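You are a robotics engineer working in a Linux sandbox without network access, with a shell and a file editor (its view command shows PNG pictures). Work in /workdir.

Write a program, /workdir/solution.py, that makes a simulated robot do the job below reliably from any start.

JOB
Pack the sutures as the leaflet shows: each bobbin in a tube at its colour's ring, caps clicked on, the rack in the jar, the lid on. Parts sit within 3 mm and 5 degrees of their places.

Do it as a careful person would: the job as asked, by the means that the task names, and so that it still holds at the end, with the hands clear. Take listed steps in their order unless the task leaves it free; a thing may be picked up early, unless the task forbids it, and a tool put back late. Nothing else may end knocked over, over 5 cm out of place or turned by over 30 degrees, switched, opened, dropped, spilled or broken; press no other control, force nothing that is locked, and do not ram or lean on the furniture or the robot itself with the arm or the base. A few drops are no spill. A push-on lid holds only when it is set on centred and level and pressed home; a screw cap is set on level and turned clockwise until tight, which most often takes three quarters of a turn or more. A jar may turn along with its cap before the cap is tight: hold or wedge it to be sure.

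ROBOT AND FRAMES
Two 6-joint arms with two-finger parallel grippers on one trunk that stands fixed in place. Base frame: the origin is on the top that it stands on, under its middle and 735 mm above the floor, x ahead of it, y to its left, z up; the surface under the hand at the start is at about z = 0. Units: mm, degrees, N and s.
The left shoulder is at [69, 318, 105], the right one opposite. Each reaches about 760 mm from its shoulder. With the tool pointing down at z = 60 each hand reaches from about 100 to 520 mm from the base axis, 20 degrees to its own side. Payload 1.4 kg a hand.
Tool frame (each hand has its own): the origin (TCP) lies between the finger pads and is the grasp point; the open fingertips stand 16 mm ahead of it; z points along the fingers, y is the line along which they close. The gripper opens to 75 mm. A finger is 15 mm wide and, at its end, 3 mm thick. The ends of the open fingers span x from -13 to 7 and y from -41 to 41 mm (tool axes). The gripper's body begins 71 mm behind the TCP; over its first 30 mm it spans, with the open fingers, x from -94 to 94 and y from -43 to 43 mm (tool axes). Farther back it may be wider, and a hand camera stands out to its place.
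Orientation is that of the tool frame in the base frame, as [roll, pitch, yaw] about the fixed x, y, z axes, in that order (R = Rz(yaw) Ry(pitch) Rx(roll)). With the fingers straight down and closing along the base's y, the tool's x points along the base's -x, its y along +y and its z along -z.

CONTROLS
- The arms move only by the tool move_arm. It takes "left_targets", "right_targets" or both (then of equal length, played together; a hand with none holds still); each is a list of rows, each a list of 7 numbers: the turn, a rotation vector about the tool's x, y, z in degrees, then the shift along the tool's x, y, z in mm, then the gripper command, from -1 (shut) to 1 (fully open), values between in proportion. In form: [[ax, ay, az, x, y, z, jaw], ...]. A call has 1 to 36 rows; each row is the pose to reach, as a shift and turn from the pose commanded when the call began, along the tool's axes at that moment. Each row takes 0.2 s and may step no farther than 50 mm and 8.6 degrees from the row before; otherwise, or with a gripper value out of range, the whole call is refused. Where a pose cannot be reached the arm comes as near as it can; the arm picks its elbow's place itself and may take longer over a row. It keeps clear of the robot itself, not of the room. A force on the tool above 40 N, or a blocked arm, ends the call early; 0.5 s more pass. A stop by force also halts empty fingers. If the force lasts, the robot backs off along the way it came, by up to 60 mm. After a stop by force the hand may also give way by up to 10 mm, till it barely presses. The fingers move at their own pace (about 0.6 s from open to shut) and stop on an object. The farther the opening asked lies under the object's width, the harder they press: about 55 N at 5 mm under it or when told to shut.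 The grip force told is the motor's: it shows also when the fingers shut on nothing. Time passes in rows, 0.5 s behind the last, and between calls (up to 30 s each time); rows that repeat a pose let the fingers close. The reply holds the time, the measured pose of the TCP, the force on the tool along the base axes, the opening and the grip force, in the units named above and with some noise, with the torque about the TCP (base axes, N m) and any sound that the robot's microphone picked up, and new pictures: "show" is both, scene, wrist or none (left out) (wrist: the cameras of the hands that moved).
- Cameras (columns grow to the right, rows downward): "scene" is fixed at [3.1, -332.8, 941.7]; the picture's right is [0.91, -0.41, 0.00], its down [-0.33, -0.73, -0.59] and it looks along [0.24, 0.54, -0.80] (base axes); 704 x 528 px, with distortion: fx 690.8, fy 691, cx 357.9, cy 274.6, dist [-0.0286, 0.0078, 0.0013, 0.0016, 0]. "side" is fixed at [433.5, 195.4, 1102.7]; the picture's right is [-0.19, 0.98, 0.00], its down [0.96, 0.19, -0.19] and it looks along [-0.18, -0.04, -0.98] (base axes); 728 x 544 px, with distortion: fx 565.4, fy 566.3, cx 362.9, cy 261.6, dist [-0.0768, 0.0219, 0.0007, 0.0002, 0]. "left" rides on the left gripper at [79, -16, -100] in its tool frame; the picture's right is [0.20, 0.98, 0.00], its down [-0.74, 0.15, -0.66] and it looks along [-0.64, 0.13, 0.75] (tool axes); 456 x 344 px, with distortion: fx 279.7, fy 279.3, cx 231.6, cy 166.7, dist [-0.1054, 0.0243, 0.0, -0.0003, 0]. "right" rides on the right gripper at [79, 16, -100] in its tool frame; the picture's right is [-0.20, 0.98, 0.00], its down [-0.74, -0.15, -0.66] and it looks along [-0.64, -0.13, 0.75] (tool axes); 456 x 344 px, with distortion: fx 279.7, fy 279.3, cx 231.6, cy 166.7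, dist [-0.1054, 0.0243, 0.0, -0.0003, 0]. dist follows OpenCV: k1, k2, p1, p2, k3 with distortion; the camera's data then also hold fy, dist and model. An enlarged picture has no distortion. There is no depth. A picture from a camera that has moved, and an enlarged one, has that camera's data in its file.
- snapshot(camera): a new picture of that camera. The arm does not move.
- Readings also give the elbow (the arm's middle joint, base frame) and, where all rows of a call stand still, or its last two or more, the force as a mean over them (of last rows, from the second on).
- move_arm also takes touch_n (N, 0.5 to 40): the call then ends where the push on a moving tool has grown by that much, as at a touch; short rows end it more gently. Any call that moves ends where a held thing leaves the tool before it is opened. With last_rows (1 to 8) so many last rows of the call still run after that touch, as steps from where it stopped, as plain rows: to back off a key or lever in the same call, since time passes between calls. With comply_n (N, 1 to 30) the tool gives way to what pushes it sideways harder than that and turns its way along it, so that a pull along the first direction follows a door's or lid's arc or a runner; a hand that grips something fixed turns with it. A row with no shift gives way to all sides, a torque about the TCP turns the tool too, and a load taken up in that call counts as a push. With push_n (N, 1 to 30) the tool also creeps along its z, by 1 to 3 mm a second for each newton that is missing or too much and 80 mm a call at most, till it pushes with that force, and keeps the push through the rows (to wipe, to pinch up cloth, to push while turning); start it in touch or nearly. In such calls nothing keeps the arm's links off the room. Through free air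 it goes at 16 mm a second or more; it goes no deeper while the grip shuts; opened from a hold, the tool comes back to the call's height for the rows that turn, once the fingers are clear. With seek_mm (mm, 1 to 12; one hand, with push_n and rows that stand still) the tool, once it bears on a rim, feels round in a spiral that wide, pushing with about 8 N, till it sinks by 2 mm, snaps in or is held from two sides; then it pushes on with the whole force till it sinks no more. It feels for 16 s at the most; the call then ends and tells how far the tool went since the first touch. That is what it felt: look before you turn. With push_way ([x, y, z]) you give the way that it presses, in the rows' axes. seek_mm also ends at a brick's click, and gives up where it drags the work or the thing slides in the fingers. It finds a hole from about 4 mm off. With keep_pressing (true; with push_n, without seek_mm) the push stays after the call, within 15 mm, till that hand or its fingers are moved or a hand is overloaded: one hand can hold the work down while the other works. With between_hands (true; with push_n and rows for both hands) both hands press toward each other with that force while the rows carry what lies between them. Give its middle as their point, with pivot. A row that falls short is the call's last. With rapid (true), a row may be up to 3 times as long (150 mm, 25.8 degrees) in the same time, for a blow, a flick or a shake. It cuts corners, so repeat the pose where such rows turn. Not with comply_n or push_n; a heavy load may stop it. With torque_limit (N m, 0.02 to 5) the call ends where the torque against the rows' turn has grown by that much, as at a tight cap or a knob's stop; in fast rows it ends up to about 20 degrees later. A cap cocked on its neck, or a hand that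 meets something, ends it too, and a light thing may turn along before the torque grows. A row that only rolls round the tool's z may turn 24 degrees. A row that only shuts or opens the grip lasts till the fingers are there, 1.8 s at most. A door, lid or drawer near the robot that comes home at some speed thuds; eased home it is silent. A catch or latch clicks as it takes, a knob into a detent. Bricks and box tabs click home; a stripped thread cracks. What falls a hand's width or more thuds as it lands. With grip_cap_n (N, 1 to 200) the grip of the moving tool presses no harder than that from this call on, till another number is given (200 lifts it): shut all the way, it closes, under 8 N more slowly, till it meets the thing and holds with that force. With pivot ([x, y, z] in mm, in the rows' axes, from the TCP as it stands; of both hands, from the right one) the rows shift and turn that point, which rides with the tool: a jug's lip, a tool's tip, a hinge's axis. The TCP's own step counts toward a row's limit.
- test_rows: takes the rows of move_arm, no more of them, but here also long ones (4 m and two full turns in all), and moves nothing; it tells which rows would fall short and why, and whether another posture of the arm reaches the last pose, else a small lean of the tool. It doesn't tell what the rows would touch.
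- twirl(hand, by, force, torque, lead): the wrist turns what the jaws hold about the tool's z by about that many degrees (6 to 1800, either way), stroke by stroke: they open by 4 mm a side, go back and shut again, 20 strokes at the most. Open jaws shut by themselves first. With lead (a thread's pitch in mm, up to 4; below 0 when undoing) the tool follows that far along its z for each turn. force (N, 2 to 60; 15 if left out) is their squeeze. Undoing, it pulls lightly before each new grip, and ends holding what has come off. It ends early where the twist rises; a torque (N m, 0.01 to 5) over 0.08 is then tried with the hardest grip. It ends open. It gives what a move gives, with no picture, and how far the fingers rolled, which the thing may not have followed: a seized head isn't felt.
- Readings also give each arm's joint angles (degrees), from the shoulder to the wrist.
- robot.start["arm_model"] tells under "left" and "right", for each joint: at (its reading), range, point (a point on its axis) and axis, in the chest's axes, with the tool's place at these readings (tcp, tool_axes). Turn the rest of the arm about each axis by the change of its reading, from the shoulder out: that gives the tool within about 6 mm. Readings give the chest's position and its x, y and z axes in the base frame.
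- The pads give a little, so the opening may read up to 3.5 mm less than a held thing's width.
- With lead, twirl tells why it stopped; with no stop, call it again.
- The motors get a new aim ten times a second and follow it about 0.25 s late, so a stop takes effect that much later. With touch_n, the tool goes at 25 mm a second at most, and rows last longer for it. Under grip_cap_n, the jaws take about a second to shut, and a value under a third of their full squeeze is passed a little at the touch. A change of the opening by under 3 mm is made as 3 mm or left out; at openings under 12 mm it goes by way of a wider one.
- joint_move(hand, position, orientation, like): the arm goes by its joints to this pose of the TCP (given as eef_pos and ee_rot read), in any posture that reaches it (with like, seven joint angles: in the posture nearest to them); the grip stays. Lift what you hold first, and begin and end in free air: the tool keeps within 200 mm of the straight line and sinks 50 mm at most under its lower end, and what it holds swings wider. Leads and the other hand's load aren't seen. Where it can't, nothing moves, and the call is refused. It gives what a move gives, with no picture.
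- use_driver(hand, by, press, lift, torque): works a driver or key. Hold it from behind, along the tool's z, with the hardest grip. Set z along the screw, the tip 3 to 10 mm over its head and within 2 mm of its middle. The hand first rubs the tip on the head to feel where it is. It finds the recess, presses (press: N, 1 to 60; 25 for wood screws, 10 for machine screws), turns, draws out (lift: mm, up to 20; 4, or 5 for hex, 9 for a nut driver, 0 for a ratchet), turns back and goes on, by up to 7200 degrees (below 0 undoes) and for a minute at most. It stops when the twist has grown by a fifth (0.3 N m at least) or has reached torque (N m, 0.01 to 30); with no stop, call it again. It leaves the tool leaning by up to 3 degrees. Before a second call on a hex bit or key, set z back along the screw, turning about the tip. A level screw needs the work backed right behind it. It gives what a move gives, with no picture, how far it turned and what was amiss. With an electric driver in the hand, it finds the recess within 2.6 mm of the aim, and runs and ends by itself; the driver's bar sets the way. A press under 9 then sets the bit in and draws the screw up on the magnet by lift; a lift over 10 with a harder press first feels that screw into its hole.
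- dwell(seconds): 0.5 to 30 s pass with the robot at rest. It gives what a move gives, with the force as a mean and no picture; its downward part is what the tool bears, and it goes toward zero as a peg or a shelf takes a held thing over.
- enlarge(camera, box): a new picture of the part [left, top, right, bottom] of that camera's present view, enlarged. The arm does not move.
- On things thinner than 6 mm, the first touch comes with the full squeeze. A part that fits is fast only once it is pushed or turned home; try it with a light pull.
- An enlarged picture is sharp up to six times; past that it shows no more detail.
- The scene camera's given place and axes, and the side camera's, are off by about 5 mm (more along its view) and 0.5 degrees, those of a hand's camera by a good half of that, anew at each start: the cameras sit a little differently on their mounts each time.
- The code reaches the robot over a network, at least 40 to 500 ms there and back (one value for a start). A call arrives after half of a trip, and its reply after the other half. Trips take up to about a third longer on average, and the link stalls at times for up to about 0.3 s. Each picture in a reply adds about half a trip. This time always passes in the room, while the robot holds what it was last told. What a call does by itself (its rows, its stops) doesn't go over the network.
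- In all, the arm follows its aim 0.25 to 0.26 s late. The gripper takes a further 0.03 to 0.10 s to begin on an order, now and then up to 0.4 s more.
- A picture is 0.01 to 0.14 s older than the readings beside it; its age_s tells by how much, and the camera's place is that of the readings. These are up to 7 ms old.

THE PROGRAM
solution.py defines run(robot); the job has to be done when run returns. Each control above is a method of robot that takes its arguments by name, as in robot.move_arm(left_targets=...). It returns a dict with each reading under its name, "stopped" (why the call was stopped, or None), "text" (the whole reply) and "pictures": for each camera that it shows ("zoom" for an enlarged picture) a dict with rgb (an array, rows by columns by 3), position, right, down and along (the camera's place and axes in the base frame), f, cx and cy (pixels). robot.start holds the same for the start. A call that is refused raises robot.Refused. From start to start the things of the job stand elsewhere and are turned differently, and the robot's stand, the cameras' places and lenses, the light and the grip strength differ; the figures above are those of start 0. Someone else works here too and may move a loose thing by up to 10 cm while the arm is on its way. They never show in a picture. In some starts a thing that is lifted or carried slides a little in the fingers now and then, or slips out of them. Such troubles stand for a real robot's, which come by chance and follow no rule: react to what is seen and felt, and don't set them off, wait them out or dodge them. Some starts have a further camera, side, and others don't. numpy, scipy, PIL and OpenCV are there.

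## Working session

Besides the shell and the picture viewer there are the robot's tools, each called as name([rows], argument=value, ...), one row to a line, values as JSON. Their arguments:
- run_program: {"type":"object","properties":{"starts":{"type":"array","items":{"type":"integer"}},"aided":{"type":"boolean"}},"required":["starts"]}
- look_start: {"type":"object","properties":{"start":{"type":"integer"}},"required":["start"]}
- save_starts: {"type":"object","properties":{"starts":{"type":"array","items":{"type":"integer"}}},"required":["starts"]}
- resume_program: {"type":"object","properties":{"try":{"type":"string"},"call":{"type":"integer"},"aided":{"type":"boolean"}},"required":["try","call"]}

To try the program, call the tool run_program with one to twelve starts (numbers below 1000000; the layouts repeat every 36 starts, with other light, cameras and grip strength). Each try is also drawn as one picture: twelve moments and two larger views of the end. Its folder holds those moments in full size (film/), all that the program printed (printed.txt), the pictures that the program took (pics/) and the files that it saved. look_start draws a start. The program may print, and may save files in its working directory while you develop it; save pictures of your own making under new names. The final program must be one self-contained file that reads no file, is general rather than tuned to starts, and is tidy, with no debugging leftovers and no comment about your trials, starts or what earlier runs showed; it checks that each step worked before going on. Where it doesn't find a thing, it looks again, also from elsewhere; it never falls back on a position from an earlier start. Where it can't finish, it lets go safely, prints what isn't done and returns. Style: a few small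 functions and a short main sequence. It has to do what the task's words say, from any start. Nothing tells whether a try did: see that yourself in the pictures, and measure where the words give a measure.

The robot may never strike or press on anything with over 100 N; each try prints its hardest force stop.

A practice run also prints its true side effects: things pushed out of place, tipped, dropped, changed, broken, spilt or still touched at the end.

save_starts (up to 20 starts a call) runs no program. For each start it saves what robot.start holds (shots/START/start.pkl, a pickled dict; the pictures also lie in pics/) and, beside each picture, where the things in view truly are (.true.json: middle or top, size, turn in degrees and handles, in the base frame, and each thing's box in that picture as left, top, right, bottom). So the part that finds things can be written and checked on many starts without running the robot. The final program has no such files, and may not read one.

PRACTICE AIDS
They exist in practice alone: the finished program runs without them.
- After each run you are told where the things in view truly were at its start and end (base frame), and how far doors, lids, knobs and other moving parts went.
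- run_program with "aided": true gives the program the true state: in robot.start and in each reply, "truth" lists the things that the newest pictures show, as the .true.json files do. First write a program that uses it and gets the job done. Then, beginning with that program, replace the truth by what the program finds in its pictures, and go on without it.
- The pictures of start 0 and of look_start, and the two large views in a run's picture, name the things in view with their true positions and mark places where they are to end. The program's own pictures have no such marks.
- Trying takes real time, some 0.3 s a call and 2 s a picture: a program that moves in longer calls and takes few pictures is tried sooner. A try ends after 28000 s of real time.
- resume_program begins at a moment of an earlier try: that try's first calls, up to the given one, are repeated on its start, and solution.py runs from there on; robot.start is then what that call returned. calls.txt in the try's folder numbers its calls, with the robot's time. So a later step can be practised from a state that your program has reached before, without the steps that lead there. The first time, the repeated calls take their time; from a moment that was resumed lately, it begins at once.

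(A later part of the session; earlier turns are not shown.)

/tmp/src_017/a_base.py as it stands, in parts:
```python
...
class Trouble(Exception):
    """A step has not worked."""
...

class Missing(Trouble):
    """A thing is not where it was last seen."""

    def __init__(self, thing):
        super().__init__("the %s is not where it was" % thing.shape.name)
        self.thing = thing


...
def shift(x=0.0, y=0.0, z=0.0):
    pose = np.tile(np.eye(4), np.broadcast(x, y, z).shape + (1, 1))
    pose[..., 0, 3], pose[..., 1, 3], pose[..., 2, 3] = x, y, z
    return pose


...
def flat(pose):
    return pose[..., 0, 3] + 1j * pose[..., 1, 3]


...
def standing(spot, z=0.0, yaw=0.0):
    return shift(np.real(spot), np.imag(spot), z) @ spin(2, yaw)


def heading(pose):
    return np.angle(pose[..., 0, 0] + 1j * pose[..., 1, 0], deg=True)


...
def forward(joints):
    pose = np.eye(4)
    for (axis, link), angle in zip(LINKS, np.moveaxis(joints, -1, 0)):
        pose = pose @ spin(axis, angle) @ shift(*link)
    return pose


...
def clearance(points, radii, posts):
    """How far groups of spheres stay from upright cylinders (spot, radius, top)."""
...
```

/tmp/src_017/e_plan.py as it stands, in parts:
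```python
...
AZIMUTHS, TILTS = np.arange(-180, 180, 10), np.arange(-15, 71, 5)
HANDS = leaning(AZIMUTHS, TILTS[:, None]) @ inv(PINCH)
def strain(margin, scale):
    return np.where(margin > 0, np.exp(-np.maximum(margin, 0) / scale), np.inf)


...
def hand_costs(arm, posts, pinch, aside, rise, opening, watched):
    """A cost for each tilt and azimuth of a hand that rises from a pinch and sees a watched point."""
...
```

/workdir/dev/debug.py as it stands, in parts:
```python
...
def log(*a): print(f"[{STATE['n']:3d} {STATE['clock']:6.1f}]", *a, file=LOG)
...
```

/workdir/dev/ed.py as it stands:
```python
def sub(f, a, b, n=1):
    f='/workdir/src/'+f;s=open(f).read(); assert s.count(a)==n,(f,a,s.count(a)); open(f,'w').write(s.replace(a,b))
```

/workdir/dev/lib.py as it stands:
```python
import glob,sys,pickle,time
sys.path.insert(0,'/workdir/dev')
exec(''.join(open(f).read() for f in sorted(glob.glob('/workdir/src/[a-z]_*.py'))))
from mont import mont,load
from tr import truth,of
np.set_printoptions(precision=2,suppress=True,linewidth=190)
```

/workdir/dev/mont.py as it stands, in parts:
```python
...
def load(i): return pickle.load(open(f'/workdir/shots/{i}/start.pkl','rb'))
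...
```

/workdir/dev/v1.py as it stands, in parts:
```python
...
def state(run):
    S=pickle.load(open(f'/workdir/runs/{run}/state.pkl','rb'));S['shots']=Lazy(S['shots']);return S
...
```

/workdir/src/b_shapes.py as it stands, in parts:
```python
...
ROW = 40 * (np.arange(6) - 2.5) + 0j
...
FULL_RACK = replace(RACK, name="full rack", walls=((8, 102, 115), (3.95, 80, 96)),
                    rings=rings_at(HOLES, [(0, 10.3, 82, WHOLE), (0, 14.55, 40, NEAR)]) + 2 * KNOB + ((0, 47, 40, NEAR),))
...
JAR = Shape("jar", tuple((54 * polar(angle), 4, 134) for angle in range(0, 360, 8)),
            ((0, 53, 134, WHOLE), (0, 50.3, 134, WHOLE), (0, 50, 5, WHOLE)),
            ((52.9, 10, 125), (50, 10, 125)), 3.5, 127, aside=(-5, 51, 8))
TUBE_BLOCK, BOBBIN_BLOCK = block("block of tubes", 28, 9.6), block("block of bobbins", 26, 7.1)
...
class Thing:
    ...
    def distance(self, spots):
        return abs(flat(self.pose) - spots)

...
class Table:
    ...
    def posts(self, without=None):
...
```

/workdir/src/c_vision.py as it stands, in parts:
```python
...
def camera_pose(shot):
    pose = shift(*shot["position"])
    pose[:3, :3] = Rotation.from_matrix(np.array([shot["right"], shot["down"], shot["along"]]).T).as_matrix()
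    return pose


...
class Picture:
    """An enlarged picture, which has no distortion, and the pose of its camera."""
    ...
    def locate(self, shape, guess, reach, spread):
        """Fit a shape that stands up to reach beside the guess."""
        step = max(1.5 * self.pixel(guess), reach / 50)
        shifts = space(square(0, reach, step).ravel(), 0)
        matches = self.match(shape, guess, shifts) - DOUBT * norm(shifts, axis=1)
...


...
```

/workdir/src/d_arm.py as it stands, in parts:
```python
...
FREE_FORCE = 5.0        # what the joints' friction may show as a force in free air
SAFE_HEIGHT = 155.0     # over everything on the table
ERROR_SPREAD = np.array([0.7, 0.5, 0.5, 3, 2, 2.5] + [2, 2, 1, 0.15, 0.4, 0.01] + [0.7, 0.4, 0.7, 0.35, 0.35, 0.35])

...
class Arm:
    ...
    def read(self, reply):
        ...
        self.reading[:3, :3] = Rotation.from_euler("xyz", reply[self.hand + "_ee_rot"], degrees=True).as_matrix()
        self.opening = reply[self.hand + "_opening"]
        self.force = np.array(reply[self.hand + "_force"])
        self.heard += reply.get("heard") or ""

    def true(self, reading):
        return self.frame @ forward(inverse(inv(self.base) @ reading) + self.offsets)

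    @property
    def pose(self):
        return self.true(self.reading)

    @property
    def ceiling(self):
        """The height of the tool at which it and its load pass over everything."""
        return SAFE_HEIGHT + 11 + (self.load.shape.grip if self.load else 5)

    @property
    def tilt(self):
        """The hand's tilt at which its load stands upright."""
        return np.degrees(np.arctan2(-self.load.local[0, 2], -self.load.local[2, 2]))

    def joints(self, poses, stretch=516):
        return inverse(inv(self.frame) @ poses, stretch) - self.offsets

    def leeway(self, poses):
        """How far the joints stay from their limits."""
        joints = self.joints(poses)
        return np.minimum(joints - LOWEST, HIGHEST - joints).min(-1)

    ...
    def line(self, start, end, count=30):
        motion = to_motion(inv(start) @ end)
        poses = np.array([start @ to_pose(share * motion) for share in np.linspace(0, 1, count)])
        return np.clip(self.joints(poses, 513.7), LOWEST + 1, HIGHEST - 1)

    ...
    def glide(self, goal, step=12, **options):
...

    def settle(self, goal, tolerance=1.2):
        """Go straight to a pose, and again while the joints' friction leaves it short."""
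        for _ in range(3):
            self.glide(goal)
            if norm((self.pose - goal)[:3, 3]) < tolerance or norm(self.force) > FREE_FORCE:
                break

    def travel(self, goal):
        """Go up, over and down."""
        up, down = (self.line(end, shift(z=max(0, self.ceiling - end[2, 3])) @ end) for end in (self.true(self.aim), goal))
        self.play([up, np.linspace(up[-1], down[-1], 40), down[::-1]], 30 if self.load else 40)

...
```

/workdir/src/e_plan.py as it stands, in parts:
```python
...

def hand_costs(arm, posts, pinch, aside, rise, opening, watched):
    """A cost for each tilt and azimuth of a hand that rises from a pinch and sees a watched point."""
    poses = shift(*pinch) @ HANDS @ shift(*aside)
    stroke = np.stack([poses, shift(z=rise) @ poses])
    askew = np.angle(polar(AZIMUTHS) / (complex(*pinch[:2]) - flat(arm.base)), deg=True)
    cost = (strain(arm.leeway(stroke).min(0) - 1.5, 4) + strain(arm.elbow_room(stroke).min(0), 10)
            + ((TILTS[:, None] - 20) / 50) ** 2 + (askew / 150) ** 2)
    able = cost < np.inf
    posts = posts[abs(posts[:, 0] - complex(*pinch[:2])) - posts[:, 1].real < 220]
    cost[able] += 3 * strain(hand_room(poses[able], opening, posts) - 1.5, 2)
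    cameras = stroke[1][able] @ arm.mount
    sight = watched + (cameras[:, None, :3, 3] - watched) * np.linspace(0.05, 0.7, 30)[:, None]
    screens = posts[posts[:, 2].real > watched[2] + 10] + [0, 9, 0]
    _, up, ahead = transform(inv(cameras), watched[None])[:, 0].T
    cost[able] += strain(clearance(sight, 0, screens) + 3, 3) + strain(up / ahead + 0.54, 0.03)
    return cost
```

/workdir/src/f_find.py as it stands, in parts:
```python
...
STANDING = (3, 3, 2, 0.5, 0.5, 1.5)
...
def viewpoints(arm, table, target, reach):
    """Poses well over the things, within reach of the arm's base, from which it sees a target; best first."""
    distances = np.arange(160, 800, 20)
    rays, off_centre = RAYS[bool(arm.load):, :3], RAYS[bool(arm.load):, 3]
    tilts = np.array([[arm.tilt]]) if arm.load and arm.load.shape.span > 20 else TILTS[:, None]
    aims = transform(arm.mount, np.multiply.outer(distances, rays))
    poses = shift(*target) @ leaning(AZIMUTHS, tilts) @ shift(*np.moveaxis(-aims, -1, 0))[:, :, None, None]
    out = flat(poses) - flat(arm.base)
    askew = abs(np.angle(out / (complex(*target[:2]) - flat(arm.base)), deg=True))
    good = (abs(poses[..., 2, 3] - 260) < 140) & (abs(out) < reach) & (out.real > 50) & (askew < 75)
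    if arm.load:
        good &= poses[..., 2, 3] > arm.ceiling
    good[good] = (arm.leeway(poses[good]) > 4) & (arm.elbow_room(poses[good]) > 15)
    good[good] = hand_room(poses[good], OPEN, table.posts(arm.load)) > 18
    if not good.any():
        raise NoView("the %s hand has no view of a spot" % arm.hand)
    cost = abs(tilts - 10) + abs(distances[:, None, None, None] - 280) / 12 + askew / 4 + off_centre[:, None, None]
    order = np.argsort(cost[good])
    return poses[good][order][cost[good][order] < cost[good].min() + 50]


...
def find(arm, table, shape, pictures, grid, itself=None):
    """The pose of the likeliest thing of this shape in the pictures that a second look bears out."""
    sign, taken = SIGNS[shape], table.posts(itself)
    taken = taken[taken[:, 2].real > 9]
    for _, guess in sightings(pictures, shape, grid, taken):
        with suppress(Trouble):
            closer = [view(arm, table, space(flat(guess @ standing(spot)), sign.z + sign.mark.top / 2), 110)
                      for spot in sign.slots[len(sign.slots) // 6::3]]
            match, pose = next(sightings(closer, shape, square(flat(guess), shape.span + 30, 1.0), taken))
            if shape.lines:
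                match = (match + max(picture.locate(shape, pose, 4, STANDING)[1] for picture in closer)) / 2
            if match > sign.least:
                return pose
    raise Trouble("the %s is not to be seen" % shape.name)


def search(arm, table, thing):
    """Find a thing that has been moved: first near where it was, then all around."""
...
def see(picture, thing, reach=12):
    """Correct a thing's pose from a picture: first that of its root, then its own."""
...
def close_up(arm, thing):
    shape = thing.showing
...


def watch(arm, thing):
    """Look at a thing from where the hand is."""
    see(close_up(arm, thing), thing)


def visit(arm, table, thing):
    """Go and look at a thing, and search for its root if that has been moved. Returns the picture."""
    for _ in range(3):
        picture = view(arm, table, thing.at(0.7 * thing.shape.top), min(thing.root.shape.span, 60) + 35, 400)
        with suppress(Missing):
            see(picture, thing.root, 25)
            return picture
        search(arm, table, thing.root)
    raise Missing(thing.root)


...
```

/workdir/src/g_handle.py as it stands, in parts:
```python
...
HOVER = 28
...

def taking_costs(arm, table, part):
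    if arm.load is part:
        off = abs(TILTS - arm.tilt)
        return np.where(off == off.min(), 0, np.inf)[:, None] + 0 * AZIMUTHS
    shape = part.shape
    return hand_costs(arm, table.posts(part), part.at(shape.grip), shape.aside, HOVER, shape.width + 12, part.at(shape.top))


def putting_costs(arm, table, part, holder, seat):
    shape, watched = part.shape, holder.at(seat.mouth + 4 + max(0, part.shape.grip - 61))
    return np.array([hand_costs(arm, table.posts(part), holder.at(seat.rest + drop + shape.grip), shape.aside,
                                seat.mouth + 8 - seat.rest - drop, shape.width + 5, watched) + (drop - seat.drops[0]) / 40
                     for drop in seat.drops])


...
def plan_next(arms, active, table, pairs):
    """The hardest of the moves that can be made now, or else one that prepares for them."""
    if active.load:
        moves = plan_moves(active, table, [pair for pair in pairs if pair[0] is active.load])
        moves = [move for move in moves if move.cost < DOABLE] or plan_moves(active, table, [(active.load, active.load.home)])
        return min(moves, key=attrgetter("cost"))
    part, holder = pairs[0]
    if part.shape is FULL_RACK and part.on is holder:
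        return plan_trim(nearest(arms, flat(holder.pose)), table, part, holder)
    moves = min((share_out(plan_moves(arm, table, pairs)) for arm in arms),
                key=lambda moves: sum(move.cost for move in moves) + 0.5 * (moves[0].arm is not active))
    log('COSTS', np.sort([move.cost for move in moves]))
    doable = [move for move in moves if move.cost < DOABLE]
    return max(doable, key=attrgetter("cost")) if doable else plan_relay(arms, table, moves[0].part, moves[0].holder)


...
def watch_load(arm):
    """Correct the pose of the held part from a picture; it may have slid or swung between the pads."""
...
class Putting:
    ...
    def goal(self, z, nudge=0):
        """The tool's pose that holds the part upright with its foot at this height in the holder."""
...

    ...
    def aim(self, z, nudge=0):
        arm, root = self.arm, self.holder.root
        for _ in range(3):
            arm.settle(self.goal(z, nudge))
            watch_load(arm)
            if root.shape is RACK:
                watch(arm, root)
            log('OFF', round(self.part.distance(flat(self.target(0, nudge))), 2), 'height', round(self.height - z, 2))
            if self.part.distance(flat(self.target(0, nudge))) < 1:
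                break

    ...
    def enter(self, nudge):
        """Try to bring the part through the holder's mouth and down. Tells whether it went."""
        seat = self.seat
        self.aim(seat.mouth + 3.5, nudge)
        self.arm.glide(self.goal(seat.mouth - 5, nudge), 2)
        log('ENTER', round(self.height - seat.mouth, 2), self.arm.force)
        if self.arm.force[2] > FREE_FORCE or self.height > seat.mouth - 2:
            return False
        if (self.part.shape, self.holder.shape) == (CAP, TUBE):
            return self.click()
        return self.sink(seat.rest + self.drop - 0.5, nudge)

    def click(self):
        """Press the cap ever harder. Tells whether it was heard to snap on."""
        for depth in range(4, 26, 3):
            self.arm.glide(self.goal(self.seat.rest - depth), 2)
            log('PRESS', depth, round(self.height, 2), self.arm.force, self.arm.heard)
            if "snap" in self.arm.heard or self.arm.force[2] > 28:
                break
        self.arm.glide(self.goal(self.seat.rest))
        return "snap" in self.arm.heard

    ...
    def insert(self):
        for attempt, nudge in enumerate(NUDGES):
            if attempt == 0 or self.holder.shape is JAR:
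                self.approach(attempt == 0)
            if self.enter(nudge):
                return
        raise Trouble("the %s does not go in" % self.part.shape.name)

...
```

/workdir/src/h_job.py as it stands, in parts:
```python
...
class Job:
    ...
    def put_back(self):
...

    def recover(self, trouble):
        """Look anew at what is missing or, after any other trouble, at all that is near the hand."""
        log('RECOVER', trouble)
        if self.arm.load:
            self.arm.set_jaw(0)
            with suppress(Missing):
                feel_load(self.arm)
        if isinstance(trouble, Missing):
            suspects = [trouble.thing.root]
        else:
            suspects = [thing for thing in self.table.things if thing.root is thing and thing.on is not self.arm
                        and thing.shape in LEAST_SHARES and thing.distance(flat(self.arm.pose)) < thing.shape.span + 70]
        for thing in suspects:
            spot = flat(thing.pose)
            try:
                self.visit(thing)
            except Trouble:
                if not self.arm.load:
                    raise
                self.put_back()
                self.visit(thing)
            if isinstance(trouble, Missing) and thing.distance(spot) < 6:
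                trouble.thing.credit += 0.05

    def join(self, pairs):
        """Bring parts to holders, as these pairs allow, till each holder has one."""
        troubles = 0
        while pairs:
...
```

View /workdir/view/a1.png

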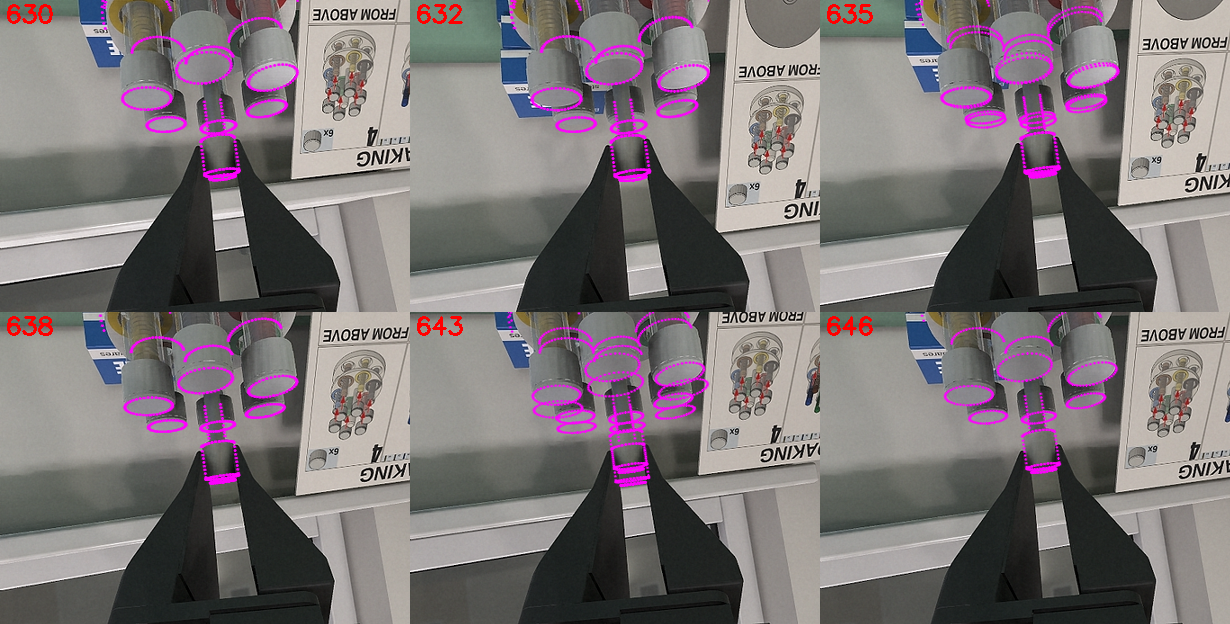

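```bash
cd /workdir/dev; cat > x2.py <<'E'
from v1 import *
np.set_printoptions(precision=1,suppress=True,linewidth=200)
S=state('018_start12')
for i in (630,632,635,638,643,646):
    sh=S['shots'][i];cam=camera_pose(sh)
    print(i,{k:v for k,v in sh.items() if k not in('rgb','truth','right','down','along')},'pitch',np.degrees(np.arcsin(cam[2,2])).round(1), 'model cam',S['cams'][i][:3,3],np.degrees(np.arcsin(S['cams'][i][2,2])).round(1))
    print('   ',[(t['name'][-4:],t['centre'],t.get('tilt')) for t in sh['truth']][:4])
print(sh['truth'][0])
E
python x2.py; grep -n "^\[63[0-3]" ../runs/018_start12/calls.txt | head; sed -n 630,636p ../runs/018_start12/calls.txt | cut -c1-400
```

```text
630 {'position': array([ 370.7, -157.6,  305.6]), 'f': 321.5, 'cx': 242.8, 'cy': 210.2, 'age_s': 0.041, 'id': 630} pitch -14.4 model cam [ 364.8 -151.2  310.3] -9.4
    [('rack', [495.0, -122.0, 229.0], 1), ('tube', [502.0, -91.0, 211.0], 1), ('bbin', [487.0, -152.0, 207.0], 1), ('tube', [526.0, -113.0, 211.0], 1)]
632 {'position': array([ 379.1, -154.4,  273.3]), 'f': 319.9, 'cx': 242.6, 'cy': 209.4, 'age_s': 0.023, 'id': 632} pitch -12.1 model cam [ 373.1 -148.3  278.5] -7.1
    [('rack', [491.0, -124.0, 176.0], 8), ('tube', [496.0, -95.0, 156.0], 8), ('bbin', [480.0, -155.0, 157.0], 8), ('tube', [519.0, -117.0, 153.0], 8)]
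635 {'position': array([ 375.6, -157. ,  273.7]), 'f': 314.9, 'cx': 242.2, 'cy': 206.3, 'age_s': 0.036, 'id': 635} pitch -12.7 model cam [ 369.6 -150.9  278.7] -7.7
    [('rack', [495.0, -123.0, 194.0], 5), ('tube', [501.0, -93.0, 174.0], 5), ('bbin', [485.0, -153.0, 174.0], 5), ('tube', [524.0, -115.0, 172.0], 5)]
638 {'position': array([ 371.8, -156.3,  262.3]), 'f': 305.4, 'cx': 243.1, 'cy': 200.4, 'age_s': 0.033, 'id': 638} pitch -7.7 model cam [ 365.5 -150.2  268.6] -2.7
    [('rack', [498.0, -123.0, 196.0], 1), ('tube', [505.0, -93.0, 177.0], 1), ('bbin', [489.0, -153.0, 175.0], 1), ('tube', [528.0, -115.0, 177.0], 1)]
643 {'position': array([ 361.8, -158. ,  289.8]), 'f': 304.6, 'cx': 243.0, 'cy': 199.8, 'age_s': 0.043, 'id': 643} pitch -7.9 model cam [ 355.5 -151.7  296. ] -3.0
    [('rack', [487.0, -124.0, 218.0], 0), ('tube', [494.0, -93.0, 198.0], 0), ('bbin', [478.0, -154.0, 197.0], 0), ('tube', [518.0, -116.0, 198.0], 0)]
646 {'position': array([ 366.9, -157.2,  265. ]), 'f': 304.6, 'cx': 245.9, 'cy': 199.9, 'age_s': 0.042, 'id': 646} pitch -7.5 model cam [ 360.6 -151.1  271.3] -2.5
    [('rack', [493.0, -123.0, 193.0], 0), ('tube', [500.0, -93.0, 174.0], 0), ('bbin', [484.0, -153.0, 172.0], 0), ('tube', [523.0, -115.0, 174.0], 0)]
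{'name': 'tube rack', 'centre': [493.0, -123.0, 193.0], 'size': [94.0, 94.0, 118.0], 'yaw': -15.0, 'tilt': 0, 'foot_top_z': [134.0, 253.0]}
630 1135.3 s enlarge
631 1137.3 s move_arm
632 1137.4 s enlarge
633 1138.9 s move_arm
634 1139.8 s move_arm
635 1139.9 s enlarge
636 1141.6 s move_arm
```

```bash
cd /workdir/dev; cat > x3.py <<'E'
import glob,re,numpy as np,collections
D=collections.defaultdict(list)
for f in sorted(glob.glob('../runs/01[5-8]_*/log.txt')):
    L=open(f).read().split('\n')
    for k,l in enumerate(L):
        m=re.search(r'fit (full rack|lid|jar|tube|bobbin) pic(\d+) share (\S+) at\[([^\]]*)\].*TRUTH-fit\[([^\]]*)\]',l)
        if m:
            at=np.array(m.group(4).split(),float);d=np.array(m.group(5).split(),float)
            if at[2]>20 and float(m.group(3))>0.4 and not (k+1<len(L) and f'pic{m.group(2)} ' in L[k+1] and 'fit '+m.group(1) in L[k+1]):
                D[m.group(1)].append(d)
                if abs(d[2])>5 and m.group(1)!='x': print(f[8:-8],m.group(1),m.group(2),m.group(3),at,d)
np.set_printoptions(precision=1,suppress=True)
for k,v in D.items(): print(k,len(v),np.percentile(np.array(v)[:,2],[0,2,16,50,84,98,100]))
E
python x3.py | cut -c1-150 | tail -70
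```

```text
015_start9 tube 287 0.47 [229.8 178.1  38.3] [-5.9 -3.8  6.1]
017_start15 lid 795 0.71 [ 401.7 -193.5  137.7] [-1.8  0.7 -5.7]
018_start12 full rack 630 0.58 [ 490.5 -119.9  165. ] [ 3.3 -2.   5.1]
018_start12 full rack 632 0.44 [ 503.2 -117.5  139.4] [-11.6  -5.6 -22.4]
018_start21 tube 182 0.49 [375.9  73.2  56.7] [0.4 1.4 6.3]
018_start21 tube 185 0.45 [376.2  72.9  54. ] [0.2 1.2 9. ]
tube 785 [-4.7 -2.3 -0.6  0.4  1.2  2.2  9. ]
bobbin 863 [-2.  -0.9  0.2  0.9  1.4  2.   3.2]
full rack 162 [-22.4  -3.   -1.5  -0.5   0.3   0.9   5.1]
lid 170 [-5.7 -3.5 -1.3 -0.2  0.4  0.8  1.1]
jar 20 [-3.2 -3.2 -2.7 -0.9 -0.4 -0.1 -0.1]
```

```bash
cd /workdir/dev; cat > x4.py <<'E'
import glob,re,numpy as np,collections
np.set_printoptions(precision=1,suppress=True,linewidth=200)
A=lambda s:np.array(s.split(),float)
tot=collections.Counter();bad=collections.Counter()
for f in sorted(glob.glob('../runs/01[5-8]_*/log.txt')):
    T=open(f).read()
    rows=[]
    for blk in T.split('] MOVE ')[1:]:
        head=blk.split('\n')[0];kind=' '.join(head.split(' cost')[0].split()[1:])
        n=blk.count('] ENTER')
        if n: tot[kind]+=1;bad[kind]+=n>1
        if kind=='cap to tube' and 'grip_cap_n' in blk:
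            pre,post=blk.split('grip_cap_n',1)
            fp=re.findall(r'fit cap pic\d+ share (\S+) at\[([^\]]*)\]',pre)
            post=post.split('] ENTER')[0]
            fs=re.findall(r'fit cap pic(\d+) share (\S+) at\[([^\]]*)\].*moved\[([^\]]*)\]',post)
            first={}
            for i,s,a,m in fs: first.setdefault(i,(float(s),A(a),A(m)))
            v=list(first.values())
            rows.append((A(fp[-1][1])[2],v[0][1][2],np.linalg.norm((v[0][1]-A(fp[-1][1]))[:2]),sum(x[2][0] for x in v[1:]),sum(x[2][2] for x in v[1:]),np.mean([x[0] for x in v[1:]])*100,n))
    if rows:
        R=np.array(rows);print(f[8:-8].ljust(12),'z',R[:,0],'jump',R[:,2],'dx',R[:,3].mean().round(1),'dz',R[:,4].mean().round(1),'share',R[:,5].min().round(),R[:,5].mean().round(),'n',R[:,6].astype(int))
print(tot,bad)
E
python x4.py
```

```text
015_start0   z [4.  3.8 4.5 5.  3.8 5.1] jump [0.8 0.9 1.3 0.3 0.7 1.1] dx -0.0 dz -0.1 share 70.0 76.0 n [1 1 1 1 1 1]
015_start10  z [5.2 5.7 4.2 3.7 5.1 4.7] jump [2.5 0.5 0.3 1.2 0.3 2.2] dx 0.1 dz -0.2 share 66.0 73.0 n [1 1 1 1 1 1]
015_start14  z [4.5 4.4 3.  3.4 3.3 3.7] jump [1.2 0.8 0.4 1.4 0.9 0.9] dx 0.2 dz -0.3 share 68.0 76.0 n [1 1 1 1 1 1]
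015_start26  z [3.5 4.6 4.  4.3 3.3 4. ] jump [1.8 0.1 0.7 1.1 1.8 0.7] dx 0.2 dz -0.2 share 65.0 77.0 n [1 1 1 1 1 1]
015_start27  z [4.1 4.3 3.3 3.7 3.3 3.6] jump [0.3 4.4 0.6 1.  1.1 1.2] dx 0.2 dz -0.2 share 70.0 76.0 n [1 1 1 1 1 1]
015_start3   z [3.6 3.7 4.1 4.1 4.6 4.8] jump [0.5 0.5 1.7 1.1 0.3 0.9] dx 0.0 dz 0.2 share 67.0 73.0 n [1 1 1 1 1 1]
015_start8   z [3.6 4.7 4.1 3.8 4.5 3.9] jump [0.7 0.8 0.8 1.4 0.4 0.9] dx 0.1 dz -0.1 share 65.0 76.0 n [1 1 1 1 1 1]
015_start9   z [3.3 4.3 3.1 3.8 4.1 4.6] jump [0.4 1.  1.6 1.6 0.4 1.6] dx 0.1 dz -0.1 share 76.0 79.0 n [1 1 1 2 1 1]
016_start11  z [3.2 3.6 3.8 4.1 4.8 4.4] jump [0.2 1.3 1.3 1.1 0.5 0.6] dx 0.1 dz -0.1 share 73.0 79.0 n [1 1 1 1 1 1]
016_start14  z [3.4 5.3 4.6 3.7 4.2 4.1] jump [0.4 0.7 1.3 0.9 0.8 0.5] dx 0.3 dz -0.3 share 72.0 77.0 n [1 1 1 1 1 1]
016_start16  z [5.4 6.  6.5 5.  4.5 5.8] jump [0.9 0.1 0.2 0.9 0.2 0.1] dx 0.2 dz -0.1 share 62.0 72.0 n [1 1 1 1 1 1]
016_start24  z [4.2 5.3 3.7 4.6 4.5 5. ] jump [0.4 0.3 0.8 1.3 0.2 0.9] dx 0.1 dz -0.1 share 71.0 78.0 n [1 1 1 1 1 1]
016_start29  z [4.5 6.  4.1 4.9 4.6 5.5] jump [0.6 0.3 0.3 1.1 0.3 0.4] dx 0.1 dz -0.1 share 63.0 74.0 n [1 1 1 1 1 1]
016_start30  z [4.3 5.  3.8 4.5 4.2 5.3] jump [0.3 0.9 0.1 1.2 0.4 1. ] dx 0.2 dz -0.3 share 63.0 74.0 n [1 1 1 1 1 1]
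016_start9   z [3.  2.8 2.9 3.5 3.7 2.8] jump [0.8 0.1 0.8 1.  1.2 0.9] dx 0.0 dz -0.1 share 78.0 80.0 n [1 1 1 1 1 1]
017_start1   z [4.8 6.4 4.8 5.2 5.2 6.1] jump [0.9 0.6 0.7 0.7 0.3 0.1] dx 0.1 dz -0.2 share 67.0 77.0 n [1 1 1 1 1 1]
017_start13  z [4.7 3.9 5.5 5.5 3.6 4.5] jump [1.3 1.  0.2 0.6 1.3 1.3] dx 0.1 dz -0.1 share 66.0 73.0 n [1 1 1 1 2 1]
017_start15  z [5.4 5.5 5.3 4.3 4.3 5.2] jump [0.3 8.3 0.7 1.8 0.9 1.6] dx 0.0 dz -0.0 share 62.0 69.0 n [1 2 1 1 1 1]
017_start17  z [6.1 6.3 5.1 5.4 4.9 6.1] jump [0.4 0.6 0.6 0.9 1.9 0.9] dx 0.1 dz -0.1 share 65.0 70.0 n [1 1 1 1 1 1]
017_start18  z [4.4 6.4 4.4 5.  6.2 4.9] jump [0.6 0.7 0.8 1.  1.4 0.9] dx 0.1 dz -0.0 share 70.0 76.0 n [1 1 1 2 1 1]
017_start19  z [4.6 5.8 3.9 4.7 5.  4.7] jump [1.7 0.5 1.1 0.5 1.3 0.7] dx 0.0 dz 0.1 share 64.0 74.0 n [1 1 1 1 1 1]
017_start2   z [6.2 5.4 4.2 4.3 4.6 5. ] jump [0.7 1.4 0.2 0.8 0.7 0.8] dx 0.0 dz 0.0 share 70.0 76.0 n [1 1 1 1 1 1]
017_start4   z [4.7 6.2 4.4 5.  5.4 6.1] jump [0.5 1.3 1.1 0.9 1.2 0.4] dx 0.2 dz -0.2 share 62.0 66.0 n [1 1 1 1 1 1]
017_start6   z [6.5 6.1 4.6 5.9 4.5 5.4] jump [0.7 0.9 0.4 0.5 0.3 0.7] dx 0.4 dz -0.4 share 60.0 66.0 n [1 1 1 1 1 1]
017_start7   z [4.5 6.  4.8 4.4 5.2 5.8] jump [1.  0.2 1.1 0.4 0.8 0.3] dx 0.1 dz -0.2 share 70.0 79.0 n [1 1 1 1 1 1]
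018_start12  z [5.  3.6 3.3 4.7 4.5 5. ] jump [1.7 1.  1.  0.2 1.2 0.8] dx 0.1 dz -0.1 share 60.0 69.0 n [1 1 1 1 1 1]
018_start18  z [6.6 4.1 4.5 5.5 4.9 6.3] jump [0.8 1.6 0.7 0.3 1.4 2.1] dx 0.2 dz -0.3 share 66.0 75.0 n [1 1 1 1 1 1]
018_start20  z [3.6 4.8 3.3 3.8 4.  4.6] jump [0.1 1.1 1.1 0.6 0.3 0.5] dx 0.2 dz -0.1 share 66.0 73.0 n [1 1 1 1 1 1]
018_start21  z [3.3 4.3 3.9 3.6 4.4 4.8] jump [0.1 0.2 1.1 1.1 0.9 0.1] dx 0.1 dz -0.1 share 65.0 73.0 n [1 1 1 1 1 2]
018_start22  z [3.8 5.9 5.4 4.1 5.  4.7] jump [1.1 9.1 0.1 0.6 0.9 0.5] dx 0.7 dz -0.5 share 44.0 72.0 n [1 2 1 1 1 1]
018_start23  z [3.9 3.7 4.2 5.  4.8 4. ] jump [0.4 0.4 0.3 0.4 0.4 0.8] dx 0.2 dz -0.3 share 68.0 74.0 n [1 1 1 1 1 1]
018_start25  z [4.3 6.1 5.  4.2 5.8 5. ] jump [0.1 1.6 0.4 0.3 0.4 0.8] dx 0.1 dz 0.0 share 59.0 71.0 n [1 1 1 1 1 1]
018_start31  z [4.5 4.7 5.1 6.2 5.7 5.3] jump [0.2 1.2 0.7 0.9 0.8 1.1] dx 0.2 dz -0.3 share 70.0 76.0 n [1 1 1 1 1 1]
018_start32  z [5.8] jump [11.3] dx 1.5 dz 0.0 share 33.0 33.0 n [8]
018_start33  z [6.3 5.8 4.9 4.9 5.4 5.8] jump [ 0.8 14.3  0.3  1.3  0.2  1.1] dx 0.1 dz -0.1 share 60.0 73.0 n [1 1 1 1 1 1]
018_start5   z [4.1 5.2 6.2 4.4 4.9 5.2] jump [1.3 0.4 0.7 1.1 0.5 0.8] dx 0.2 dz -0.2 share 68.0 74.0 n [1 1 1 1 1 1]
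Counter({'tube to ring': 225, 'bobbin to tube': 222, 'cap to tube': 218, 'full rack to jar': 38, 'lid to jar': 34, 'jar to spot': 5, 'rack to spot': 2, 'full rack to spot': 1, 'cap to spot': 1}) Counter({'bobbin to tube': 20, 'cap to tube': 14, 'tube to ring': 1, 'full rack to jar': 1, 'lid to jar': 1, 'rack to spot': 0, 'jar to spot': 0, 'full rack to spot': 0, 'cap to spot': 0})
```

```bash
cd /workdir/dev; cp -r ../src /tmp/src_018; cat > e20.py <<'E'
from ed import sub
sub('a_base.py','''class Missing(Trouble):''','''class Stuck(Trouble):
    """A part does not go into its holder."""


class Missing(Trouble):''')
# ---- arm
sub('d_arm.py','''ERROR_SPREAD =''','''STRETCH = 513.7         # of the arm, with its elbow just short of its limit
ERROR_SPREAD =''')
sub('d_arm.py','self.joints(poses, 513.7)','self.joints(poses, STRETCH)')
sub('d_arm.py','''    def leeway(self, poses):''','''    def reached(self, poses):
        return self.frame @ forward(self.joints(poses, STRETCH) + self.offsets)

    def leeway(self, poses):''')
sub('d_arm.py','''    def joints(self, poses''','''    @property
    def bulky(self):
        return bool(self.load) and self.load.shape.span > 20

    def joints(self, poses''')
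sub('d_arm.py','''            self.glide(goal)
            if norm((self.pose''','''            self.glide(goal, 5 if self.bulky else 12)
            if norm((self.pose''')
sub('d_arm.py','30 if self.load else 40','20 if self.bulky else 30 if self.load else 40')
sub('f_find.py','if arm.load and arm.load.shape.span > 20 else','if arm.bulky else')
# ---- planner
sub('e_plan.py','''def hand_costs(arm, posts, pinch, aside, rise, opening, watched):
    """A cost for each tilt and azimuth of a hand that rises from a pinch and sees a watched point."""
    poses = shift(*pinch) @ HANDS @ shift(*aside)
''','''def hand_costs(arm, posts, shape, pinch, rise, opening, watched):
    """A cost for each tilt and azimuth of a hand that lifts a shape from a pinch and sees a watched point."""
    poses = shift(*pinch) @ HANDS @ shift(*shape.aside)
''')
sub('e_plan.py','''    cameras = stroke[1][able] @ arm.mount
''','''    # Higher up, the arm may have to draw the hand in, over what stands near it.
    way = arm.reached(shift(z=np.arange(4, 100, 6))[:, None] @ stroke[1][able]) - poses[able]
    for below, radius in ((shape.grip, shape.span), (6, opening / 2 + 4)):
        points = pinch + way[..., None, :3, 3] - [0, 0, below]
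        cost[able] += strain(clearance(points, 0, posts + [0, radius, 0]).min(0) - 1, 2)
    cameras = stroke[1][able] @ arm.mount
''')
sub('g_handle.py','''def taking_costs(arm, table, part):
    if arm.load is part:
        off = abs(TILTS - arm.tilt)
        return np.where(off == off.min(), 0, np.inf)[:, None] + 0 * AZIMUTHS
    shape = part.shape
    return hand_costs(arm, table.posts(part), part.at(shape.grip), shape.aside, HOVER, shape.width + 12, part.at(shape.top))
''','''def taking_costs(arm, table, part):
    if arm.load is part:
        off = abs(TILTS - arm.tilt)
        return np.where(off == off.min(), 0, np.inf)[:, None] + 0 * AZIMUTHS
    shape = part.shape
    lifted = replace(shape, posts=((0, 0, 0),)) if trims(part) else shape
    return hand_costs(arm, table.posts(part), lifted, part.at(shape.grip), HOVER, shape.width + 12, part.at(shape.top))
''')
sub('g_handle.py','''def taking_costs(''','''def trims(part):
    return part.shape is FULL_RACK and any(holder.shape is JAR for holder in part.holders)


def taking_costs(''')
sub('g_handle.py','''    if part.shape is FULL_RACK and part.on is holder:
''','''    if trims(part):
''')
sub('g_handle.py','''table.posts(part), holder.at(seat.rest + drop + shape.grip), shape.aside,''','''table.posts(part), shape, holder.at(seat.rest + drop + shape.grip),''')
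# ---- take
sub('f_find.py','''def watch(arm, thing):
    """Look at a thing from where the hand is."""
    see(close_up(arm, thing), thing)''','''def watch(arm, thing, reach=12):
    """Look at a thing from where the hand is."""
    see(close_up(arm, thing), thing, reach)''')
sub('g_handle.py','''    with suppress(Missing):
        watch(arm, part)
    part.leave_for''','''    with suppress(Missing):
        watch(arm, part, shape.span / 4)
    part.leave_for''')
# ---- put
sub('g_handle.py','''            arm.settle(self.goal(z, nudge))
            watch_load(arm)
''','''            arm.settle(self.goal(z, nudge))
            if arm.force[2] > 2.5 * FREE_FORCE:
                raise Trouble("something is in the way of the %s" % self.part.shape.name)
            watch_load(arm)
''')
sub('g_handle.py','self.aim(seat.mouth + 3.5, nudge)','self.aim(seat.mouth + 2.8 + self.part.shape.span / 10, nudge)')
sub('g_handle.py','''            if "snap" in self.arm.heard or self.arm.force[2] > 28:
''','''            on_rim = self.height > self.seat.rest + 1.5 and self.arm.force[2] > 2 * FREE_FORCE
            if "snap" in self.arm.heard or on_rim or self.arm.force[2] > 28:
''')
sub('g_handle.py','''raise Trouble("the %s does not go in"''','''raise Stuck("the %s does not go in"''')
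sub('h_job.py','''            if isinstance(trouble, Missing) and thing.distance(spot) < 6:
                trouble.thing.credit += 0.05
''','''            if isinstance(trouble, Missing) and thing.distance(spot) < 6:
                trouble.thing.credit += 0.05
        if isinstance(trouble, Stuck) and self.arm.load:
            with suppress(Trouble):
                self.put_back()
''')
# ---- block
sub('f_find.py','''            if shape.lines:
                match = (match + max(picture.locate(shape, pose, 4, STANDING)[1] for picture in closer)) / 2
''','''            if shape.lines:     # a block's own outline tells where its row begins
                poses = pose @ standing(np.array([-1, 0, 1]) * (ROW[1] - ROW[0]))
                shares = [np.mean([picture.locate(shape, one, 4, STANDING)[1] for picture in closer]) for one in poses]
                match, pose = (match + max(shares)) / 2, poses[np.argmax(shares)]
''')
E
python e20.py; cd ..; ./build.sh dev/debug.py; cat dev/lib.py | head -30; cd dev; cat > x5.py <<'E'
from v1 import *
import glob,os,re
np.set_printoptions(precision=2,suppress=True,linewidth=200)
for d in sorted(glob.glob('../runs/01[5-8]_*')):
    S=state(os.path.basename(d));T=open(d+'/log.txt').read()
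    out=[]
    for shape in (BOBBIN_BLOCK,TUBE_BLOCK):
        for m in re.finditer(r'sightings '+shape.name+r' pics \[(\d+), (\d+)\] 2 (\S+)@',T):
            ids=[int(m.group(1)),int(m.group(2))]
            pics=[Picture(S['shots'][i],S['cams'][i]) for i in ids]
            f=[f for f in S['fits'] if f['id']==ids[0] and f['name']==shape.name]
            if not f: continue
            pose=standing(flat(f[0]['start']),0,heading(f[0]['start']))
            sh=np.array([[p.locate(shape,one,4,STANDING)[1] for p in pics] for one in pose@standing(np.array([-40,0,40]))])
            out.append(f"{shape.name[9:12]} m{m.group(3)} {sh.mean(1)} max {sh[1].max():.2f}")
    print(d[8:].ljust(12),' | '.join(out),flush=True)
E
python x5.py
```

```text
1509 solution.py
import glob,sys,pickle,time
sys.path.insert(0,'/workdir/dev')
exec(''.join(open(f).read() for f in sorted(glob.glob('/workdir/src/[a-z]_*.py'))))
from mont import mont,load
from tr import truth,of
np.set_printoptions(precision=2,suppress=True,linewidth=190)
015_start0   bob m0.90 [0.68 0.8  0.65] max 0.83 | tub m0.67 [0.84 0.96 0.82] max 0.96
015_start10  bob m0.91 [0.64 0.74 0.6 ] max 0.77 | tub m0.64 [0.83 0.93 0.78] max 0.94
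015_start14  bob m0.91 [0.67 0.79 0.64] max 0.80 | tub m0.59 [0.84 0.94 0.82] max 0.94
015_start26  bob m0.90 [0.67 0.77 0.64] max 0.81 | tub m0.51 [0.82 0.94 0.82] max 0.94
015_start27  bob m0.91 [0.67 0.79 0.67] max 0.79 | tub m0.52 [0.83 0.92 0.81] max 0.93
015_start3   bob m0.88 [0.63 0.74 0.65] max 0.77 | tub m0.46 [0.8  0.9  0.78] max 0.92
015_start8   bob m0.91 [0.69 0.77 0.6 ] max 0.81 | tub m0.61 [0.83 0.94 0.81] max 0.95
015_start9   bob m0.90 [0.67 0.8  0.7 ] max 0.82 | tub m0.73 [0.84 0.95 0.82] max 0.96
016_start11  bob m0.92 [0.65 0.74 0.64] max 0.76 | tub m0.70 [0.81 0.93 0.79] max 0.94
016_start14  bob m0.91 [0.66 0.78 0.62] max 0.80 | tub m0.59 [0.83 0.95 0.82] max 0.95
016_start15  bob m0.89 [0.74 0.76 0.6 ] max 0.80 | tub m0.51 [0.75 0.83 0.66] max 0.84
016_start16  bob m0.90 [0.64 0.76 0.65] max 0.77 | tub m0.60 [0.8  0.91 0.79] max 0.93
016_start24  bob m0.91 [0.69 0.8  0.69] max 0.80 | tub m0.72 [0.82 0.91 0.79] max 0.94
016_start29  bob m0.91 [0.74 0.76 0.58] max 0.85 | tub m0.69 [0.85 0.96 0.76] max 0.97
016_start30  bob m0.90 [0.63 0.73 0.63] max 0.73 | tub m0.55 [0.8  0.92 0.79] max 0.92
016_start9   bob m0.90 [0.66 0.78 0.69] max 0.81 | tub m0.72 [0.84 0.95 0.82] max 0.96
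017_start1   bob m0.93 [0.65 0.73 0.57] max 0.78 | tub m0.69 [0.82 0.92 0.76] max 0.94
017_start12  bob m0.90 [0.62 0.73 0.57] max 0.76 | tub m0.54 [0.72 0.82 0.69] max 0.83
017_start13  bob m0.92 [0.66 0.79 0.68] max 0.80 | tub m0.51 [0.83 0.95 0.82] max 0.95
017_start15  bob m0.89 [0.75 0.75 0.59] max 0.79 | tub m0.55 [0.75 0.83 0.66] max 0.85
017_start17  bob m0.88 [0.66 0.78 0.64] max 0.78 | tub m0.59 [0.71 0.8  0.68] max 0.83
017_start18  bob m0.93 [0.63 0.73 0.63] max 0.75 | tub m0.61 [0.79 0.9  0.78] max 0.92
017_start19  bob m0.87 [0.67 0.79 0.61] max 0.80 | tub m0.63 [0.81 0.9  0.75] max 0.92
017_start2   bob m0.91 [0.66 0.78 0.68] max 0.78 | tub m0.68 [0.83 0.96 0.83] max 0.96
017_start4   bob m0.88 [0.53 0.61 0.47] max 0.63 | tub m0.48 [0.65 0.74 0.61] max 0.76
017_start5   bob m0.93 [0.64 0.77 0.67] max 0.78 | tub m0.68 [0.82 0.94 0.82] max 0.94
017_start6   bob m0.90 [0.59 0.7  0.6 ] max 0.71 | tub m0.57 [0.67 0.76 0.63] max 0.77
017_start7   bob m0.92 [0.7  0.8  0.69] max 0.82 | tub m0.70 [0.85 0.96 0.83] max 0.97
018_start12  bob m0.91 [0.62 0.73 0.57] max 0.73 | tub m0.60 [0.73 0.81 0.68] max 0.83
018_start18  bob m0.94 [0.64 0.73 0.63] max 0.74 | tub m0.65 [0.79 0.9  0.77] max 0.92
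018_start20  bob m0.95 [0.6 0.7 0.6] max 0.71 | tub m0.62 [0.75 0.86 0.73] max 0.88
018_start21  bob m0.94 [0.61 0.73 0.63] max 0.74 | tub m0.62 [0.8  0.92 0.79] max 0.93
018_start22  bob m0.91 [0.66 0.77 0.67] max 0.78 | tub m0.81 [0.81 0.91 0.78] max 0.92
018_start23  bob m0.90 [0.66 0.79 0.69] max 0.80 | tub m0.73 [0.83 0.95 0.82] max 0.95
018_start25  bob m0.94 [0.7  0.75 0.57] max 0.81 | tub m0.53 [0.75 0.85 0.72] max 0.88
018_start28  bob m0.86 [0.61 0.72 0.56] max 0.72 | tub m0.53 [0.71 0.74 0.78] max 0.87
018_start31  bob m0.92 [0.7  0.78 0.62] max 0.81 | tub m0.69 [0.84 0.95 0.82] max 0.97
018_start32  bob m0.93 [0.62 0.74 0.63] max 0.76 | tub m0.78 [0.82 0.94 0.82] max 0.95
018_start33  bob m0.88 [0.69 0.79 0.67] max 0.82 | tub m0.52 [0.81 0.92 0.79] max 0.94
018_start5   bob m0.93 [0.64 0.76 0.66] max 0.79 | tub m0.74 [0.82 0.94 0.81] max 0.95
```

```bash
cd /workdir/dev; sed -i 's/sh=np.array(\[\[p.locate(shape,one,4,STANDING)\[1\] for p in pics\]/sh=np.array([[p.match(shape,one,space(square(0,5,0.7).ravel(),0)).max() for p in pics]/' x5.py; python x5.py
```

```text
015_start0   bob m0.90 [0.4  0.54 0.44] max 0.64 | tub m0.67 [0.61 0.72 0.58] max 0.78
015_start10  bob m0.91 [0.35 0.48 0.41] max 0.56 | tub m0.64 [0.55 0.68 0.56] max 0.70
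015_start14  bob m0.91 [0.41 0.56 0.47] max 0.66 | tub m0.59 [0.62 0.73 0.6 ] max 0.73
015_start26  bob m0.90 [0.34 0.42 0.35] max 0.42 | tub m0.51 [0.59 0.71 0.59] max 0.72
015_start27  bob m0.91 [0.4  0.51 0.44] max 0.52 | tub m0.52 [0.61 0.71 0.59] max 0.74
015_start3   bob m0.88 [0.43 0.56 0.47] max 0.63 | tub m0.46 [0.59 0.69 0.58] max 0.70
015_start8   bob m0.91 [0.43 0.58 0.46] max 0.68 | tub m0.61 [0.63 0.78 0.64] max 0.78
015_start9   bob m0.90 [0.38 0.53 0.43] max 0.62 | tub m0.73 [0.61 0.72 0.58] max 0.75
016_start11  bob m0.92 [0.36 0.51 0.4 ] max 0.62 | tub m0.70 [0.52 0.67 0.56] max 0.73
016_start14  bob m0.91 [0.39 0.55 0.47] max 0.65 | tub m0.59 [0.62 0.72 0.6 ] max 0.73
016_start15  bob m0.89 [0.41 0.51 0.43] max 0.59 | tub m0.51 [0.52 0.61 0.51] max 0.67
016_start16  bob m0.90 [0.4  0.53 0.46] max 0.64 | tub m0.60 [0.58 0.71 0.6 ] max 0.73
016_start24  bob m0.91 [0.4  0.5  0.42] max 0.55 | tub m0.72 [0.55 0.67 0.55] max 0.71
016_start29  bob m0.91 [0.39 0.5  0.41] max 0.55 | tub m0.69 [0.58 0.73 0.6 ] max 0.75
016_start30  bob m0.90 [0.44 0.55 0.47] max 0.57 | tub m0.55 [0.6  0.72 0.61] max 0.74
016_start9   bob m0.90 [0.38 0.52 0.42] max 0.61 | tub m0.72 [0.61 0.72 0.59] max 0.76
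017_start1   bob m0.93 [0.4  0.51 0.44] max 0.56 | tub m0.69 [0.51 0.65 0.53] max 0.68
017_start12  bob m0.90 [0.39 0.5  0.41] max 0.61 | tub m0.54 [0.51 0.59 0.49] max 0.60
017_start13  bob m0.92 [0.39 0.52 0.41] max 0.59 | tub m0.51 [0.57 0.69 0.58] max 0.70
017_start15  bob m0.89 [0.41 0.52 0.42] max 0.59 | tub m0.55 [0.51 0.62 0.52] max 0.67
017_start17  bob m0.88 [0.38 0.51 0.46] max 0.61 | tub m0.59 [0.5  0.59 0.46] max 0.66
017_start18  bob m0.93 [0.39 0.51 0.42] max 0.59 | tub m0.61 [0.49 0.6  0.49] max 0.61
017_start19  bob m0.87 [0.39 0.54 0.45] max 0.64 | tub m0.63 [0.53 0.63 0.53] max 0.68
017_start2   bob m0.91 [0.41 0.55 0.46] max 0.64 | tub m0.68 [0.61 0.73 0.63] max 0.76
017_start4   bob m0.88 [0.27 0.35 0.3 ] max 0.41 | tub m0.48 [0.45 0.54 0.44] max 0.55
017_start5   bob m0.93 [0.44 0.58 0.49] max 0.67 | tub m0.68 [0.64 0.75 0.63] max 0.78
017_start6   bob m0.90 [0.43 0.52 0.44] max 0.52 | tub m0.57 [0.5  0.59 0.48] max 0.59
017_start7   bob m0.92 [0.4  0.51 0.42] max 0.52 | tub m0.70 [0.57 0.68 0.56] max 0.71
018_start12  bob m0.91 [0.39 0.5  0.42] max 0.60 | tub m0.60 [0.5  0.59 0.49] max 0.63
018_start18  bob m0.94 [0.4  0.51 0.41] max 0.59 | tub m0.65 [0.49 0.6  0.48] max 0.62
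018_start20  bob m0.95 [0.41 0.53 0.44] max 0.56 | tub m0.62 [0.47 0.57 0.46] max 0.59
018_start21  bob m0.94 [0.39 0.53 0.43] max 0.62 | tub m0.62 [0.55 0.64 0.53] max 0.67
018_start22  bob m0.91 [0.39 0.52 0.44] max 0.60 | tub m0.81 [0.55 0.66 0.56] max 0.66
018_start23  bob m0.90 [0.4  0.52 0.43] max 0.57 | tub m0.73 [0.6  0.7  0.59] max 0.73
018_start25  bob m0.94 [0.42 0.54 0.45] max 0.60 | tub m0.53 [0.52 0.62 0.52] max 0.65
018_start28  bob m0.86 [0.32 0.42 0.37] max 0.48 | tub m0.53 [0.4  0.47 0.57] max 0.48
018_start31  bob m0.92 [0.39 0.52 0.44] max 0.60 | tub m0.69 [0.57 0.7  0.58] max 0.72
018_start32  bob m0.93 [0.41 0.52 0.43] max 0.56 | tub m0.78 [0.69 0.78 0.65] max 0.81
018_start33  bob m0.88 [0.43 0.52 0.4 ] max 0.59 | tub m0.52 [0.53 0.63 0.54] max 0.65
018_start5   bob m0.93 [0.44 0.59 0.5 ] max 0.68 | tub m0.74 [0.63 0.75 0.62] max 0.78
```

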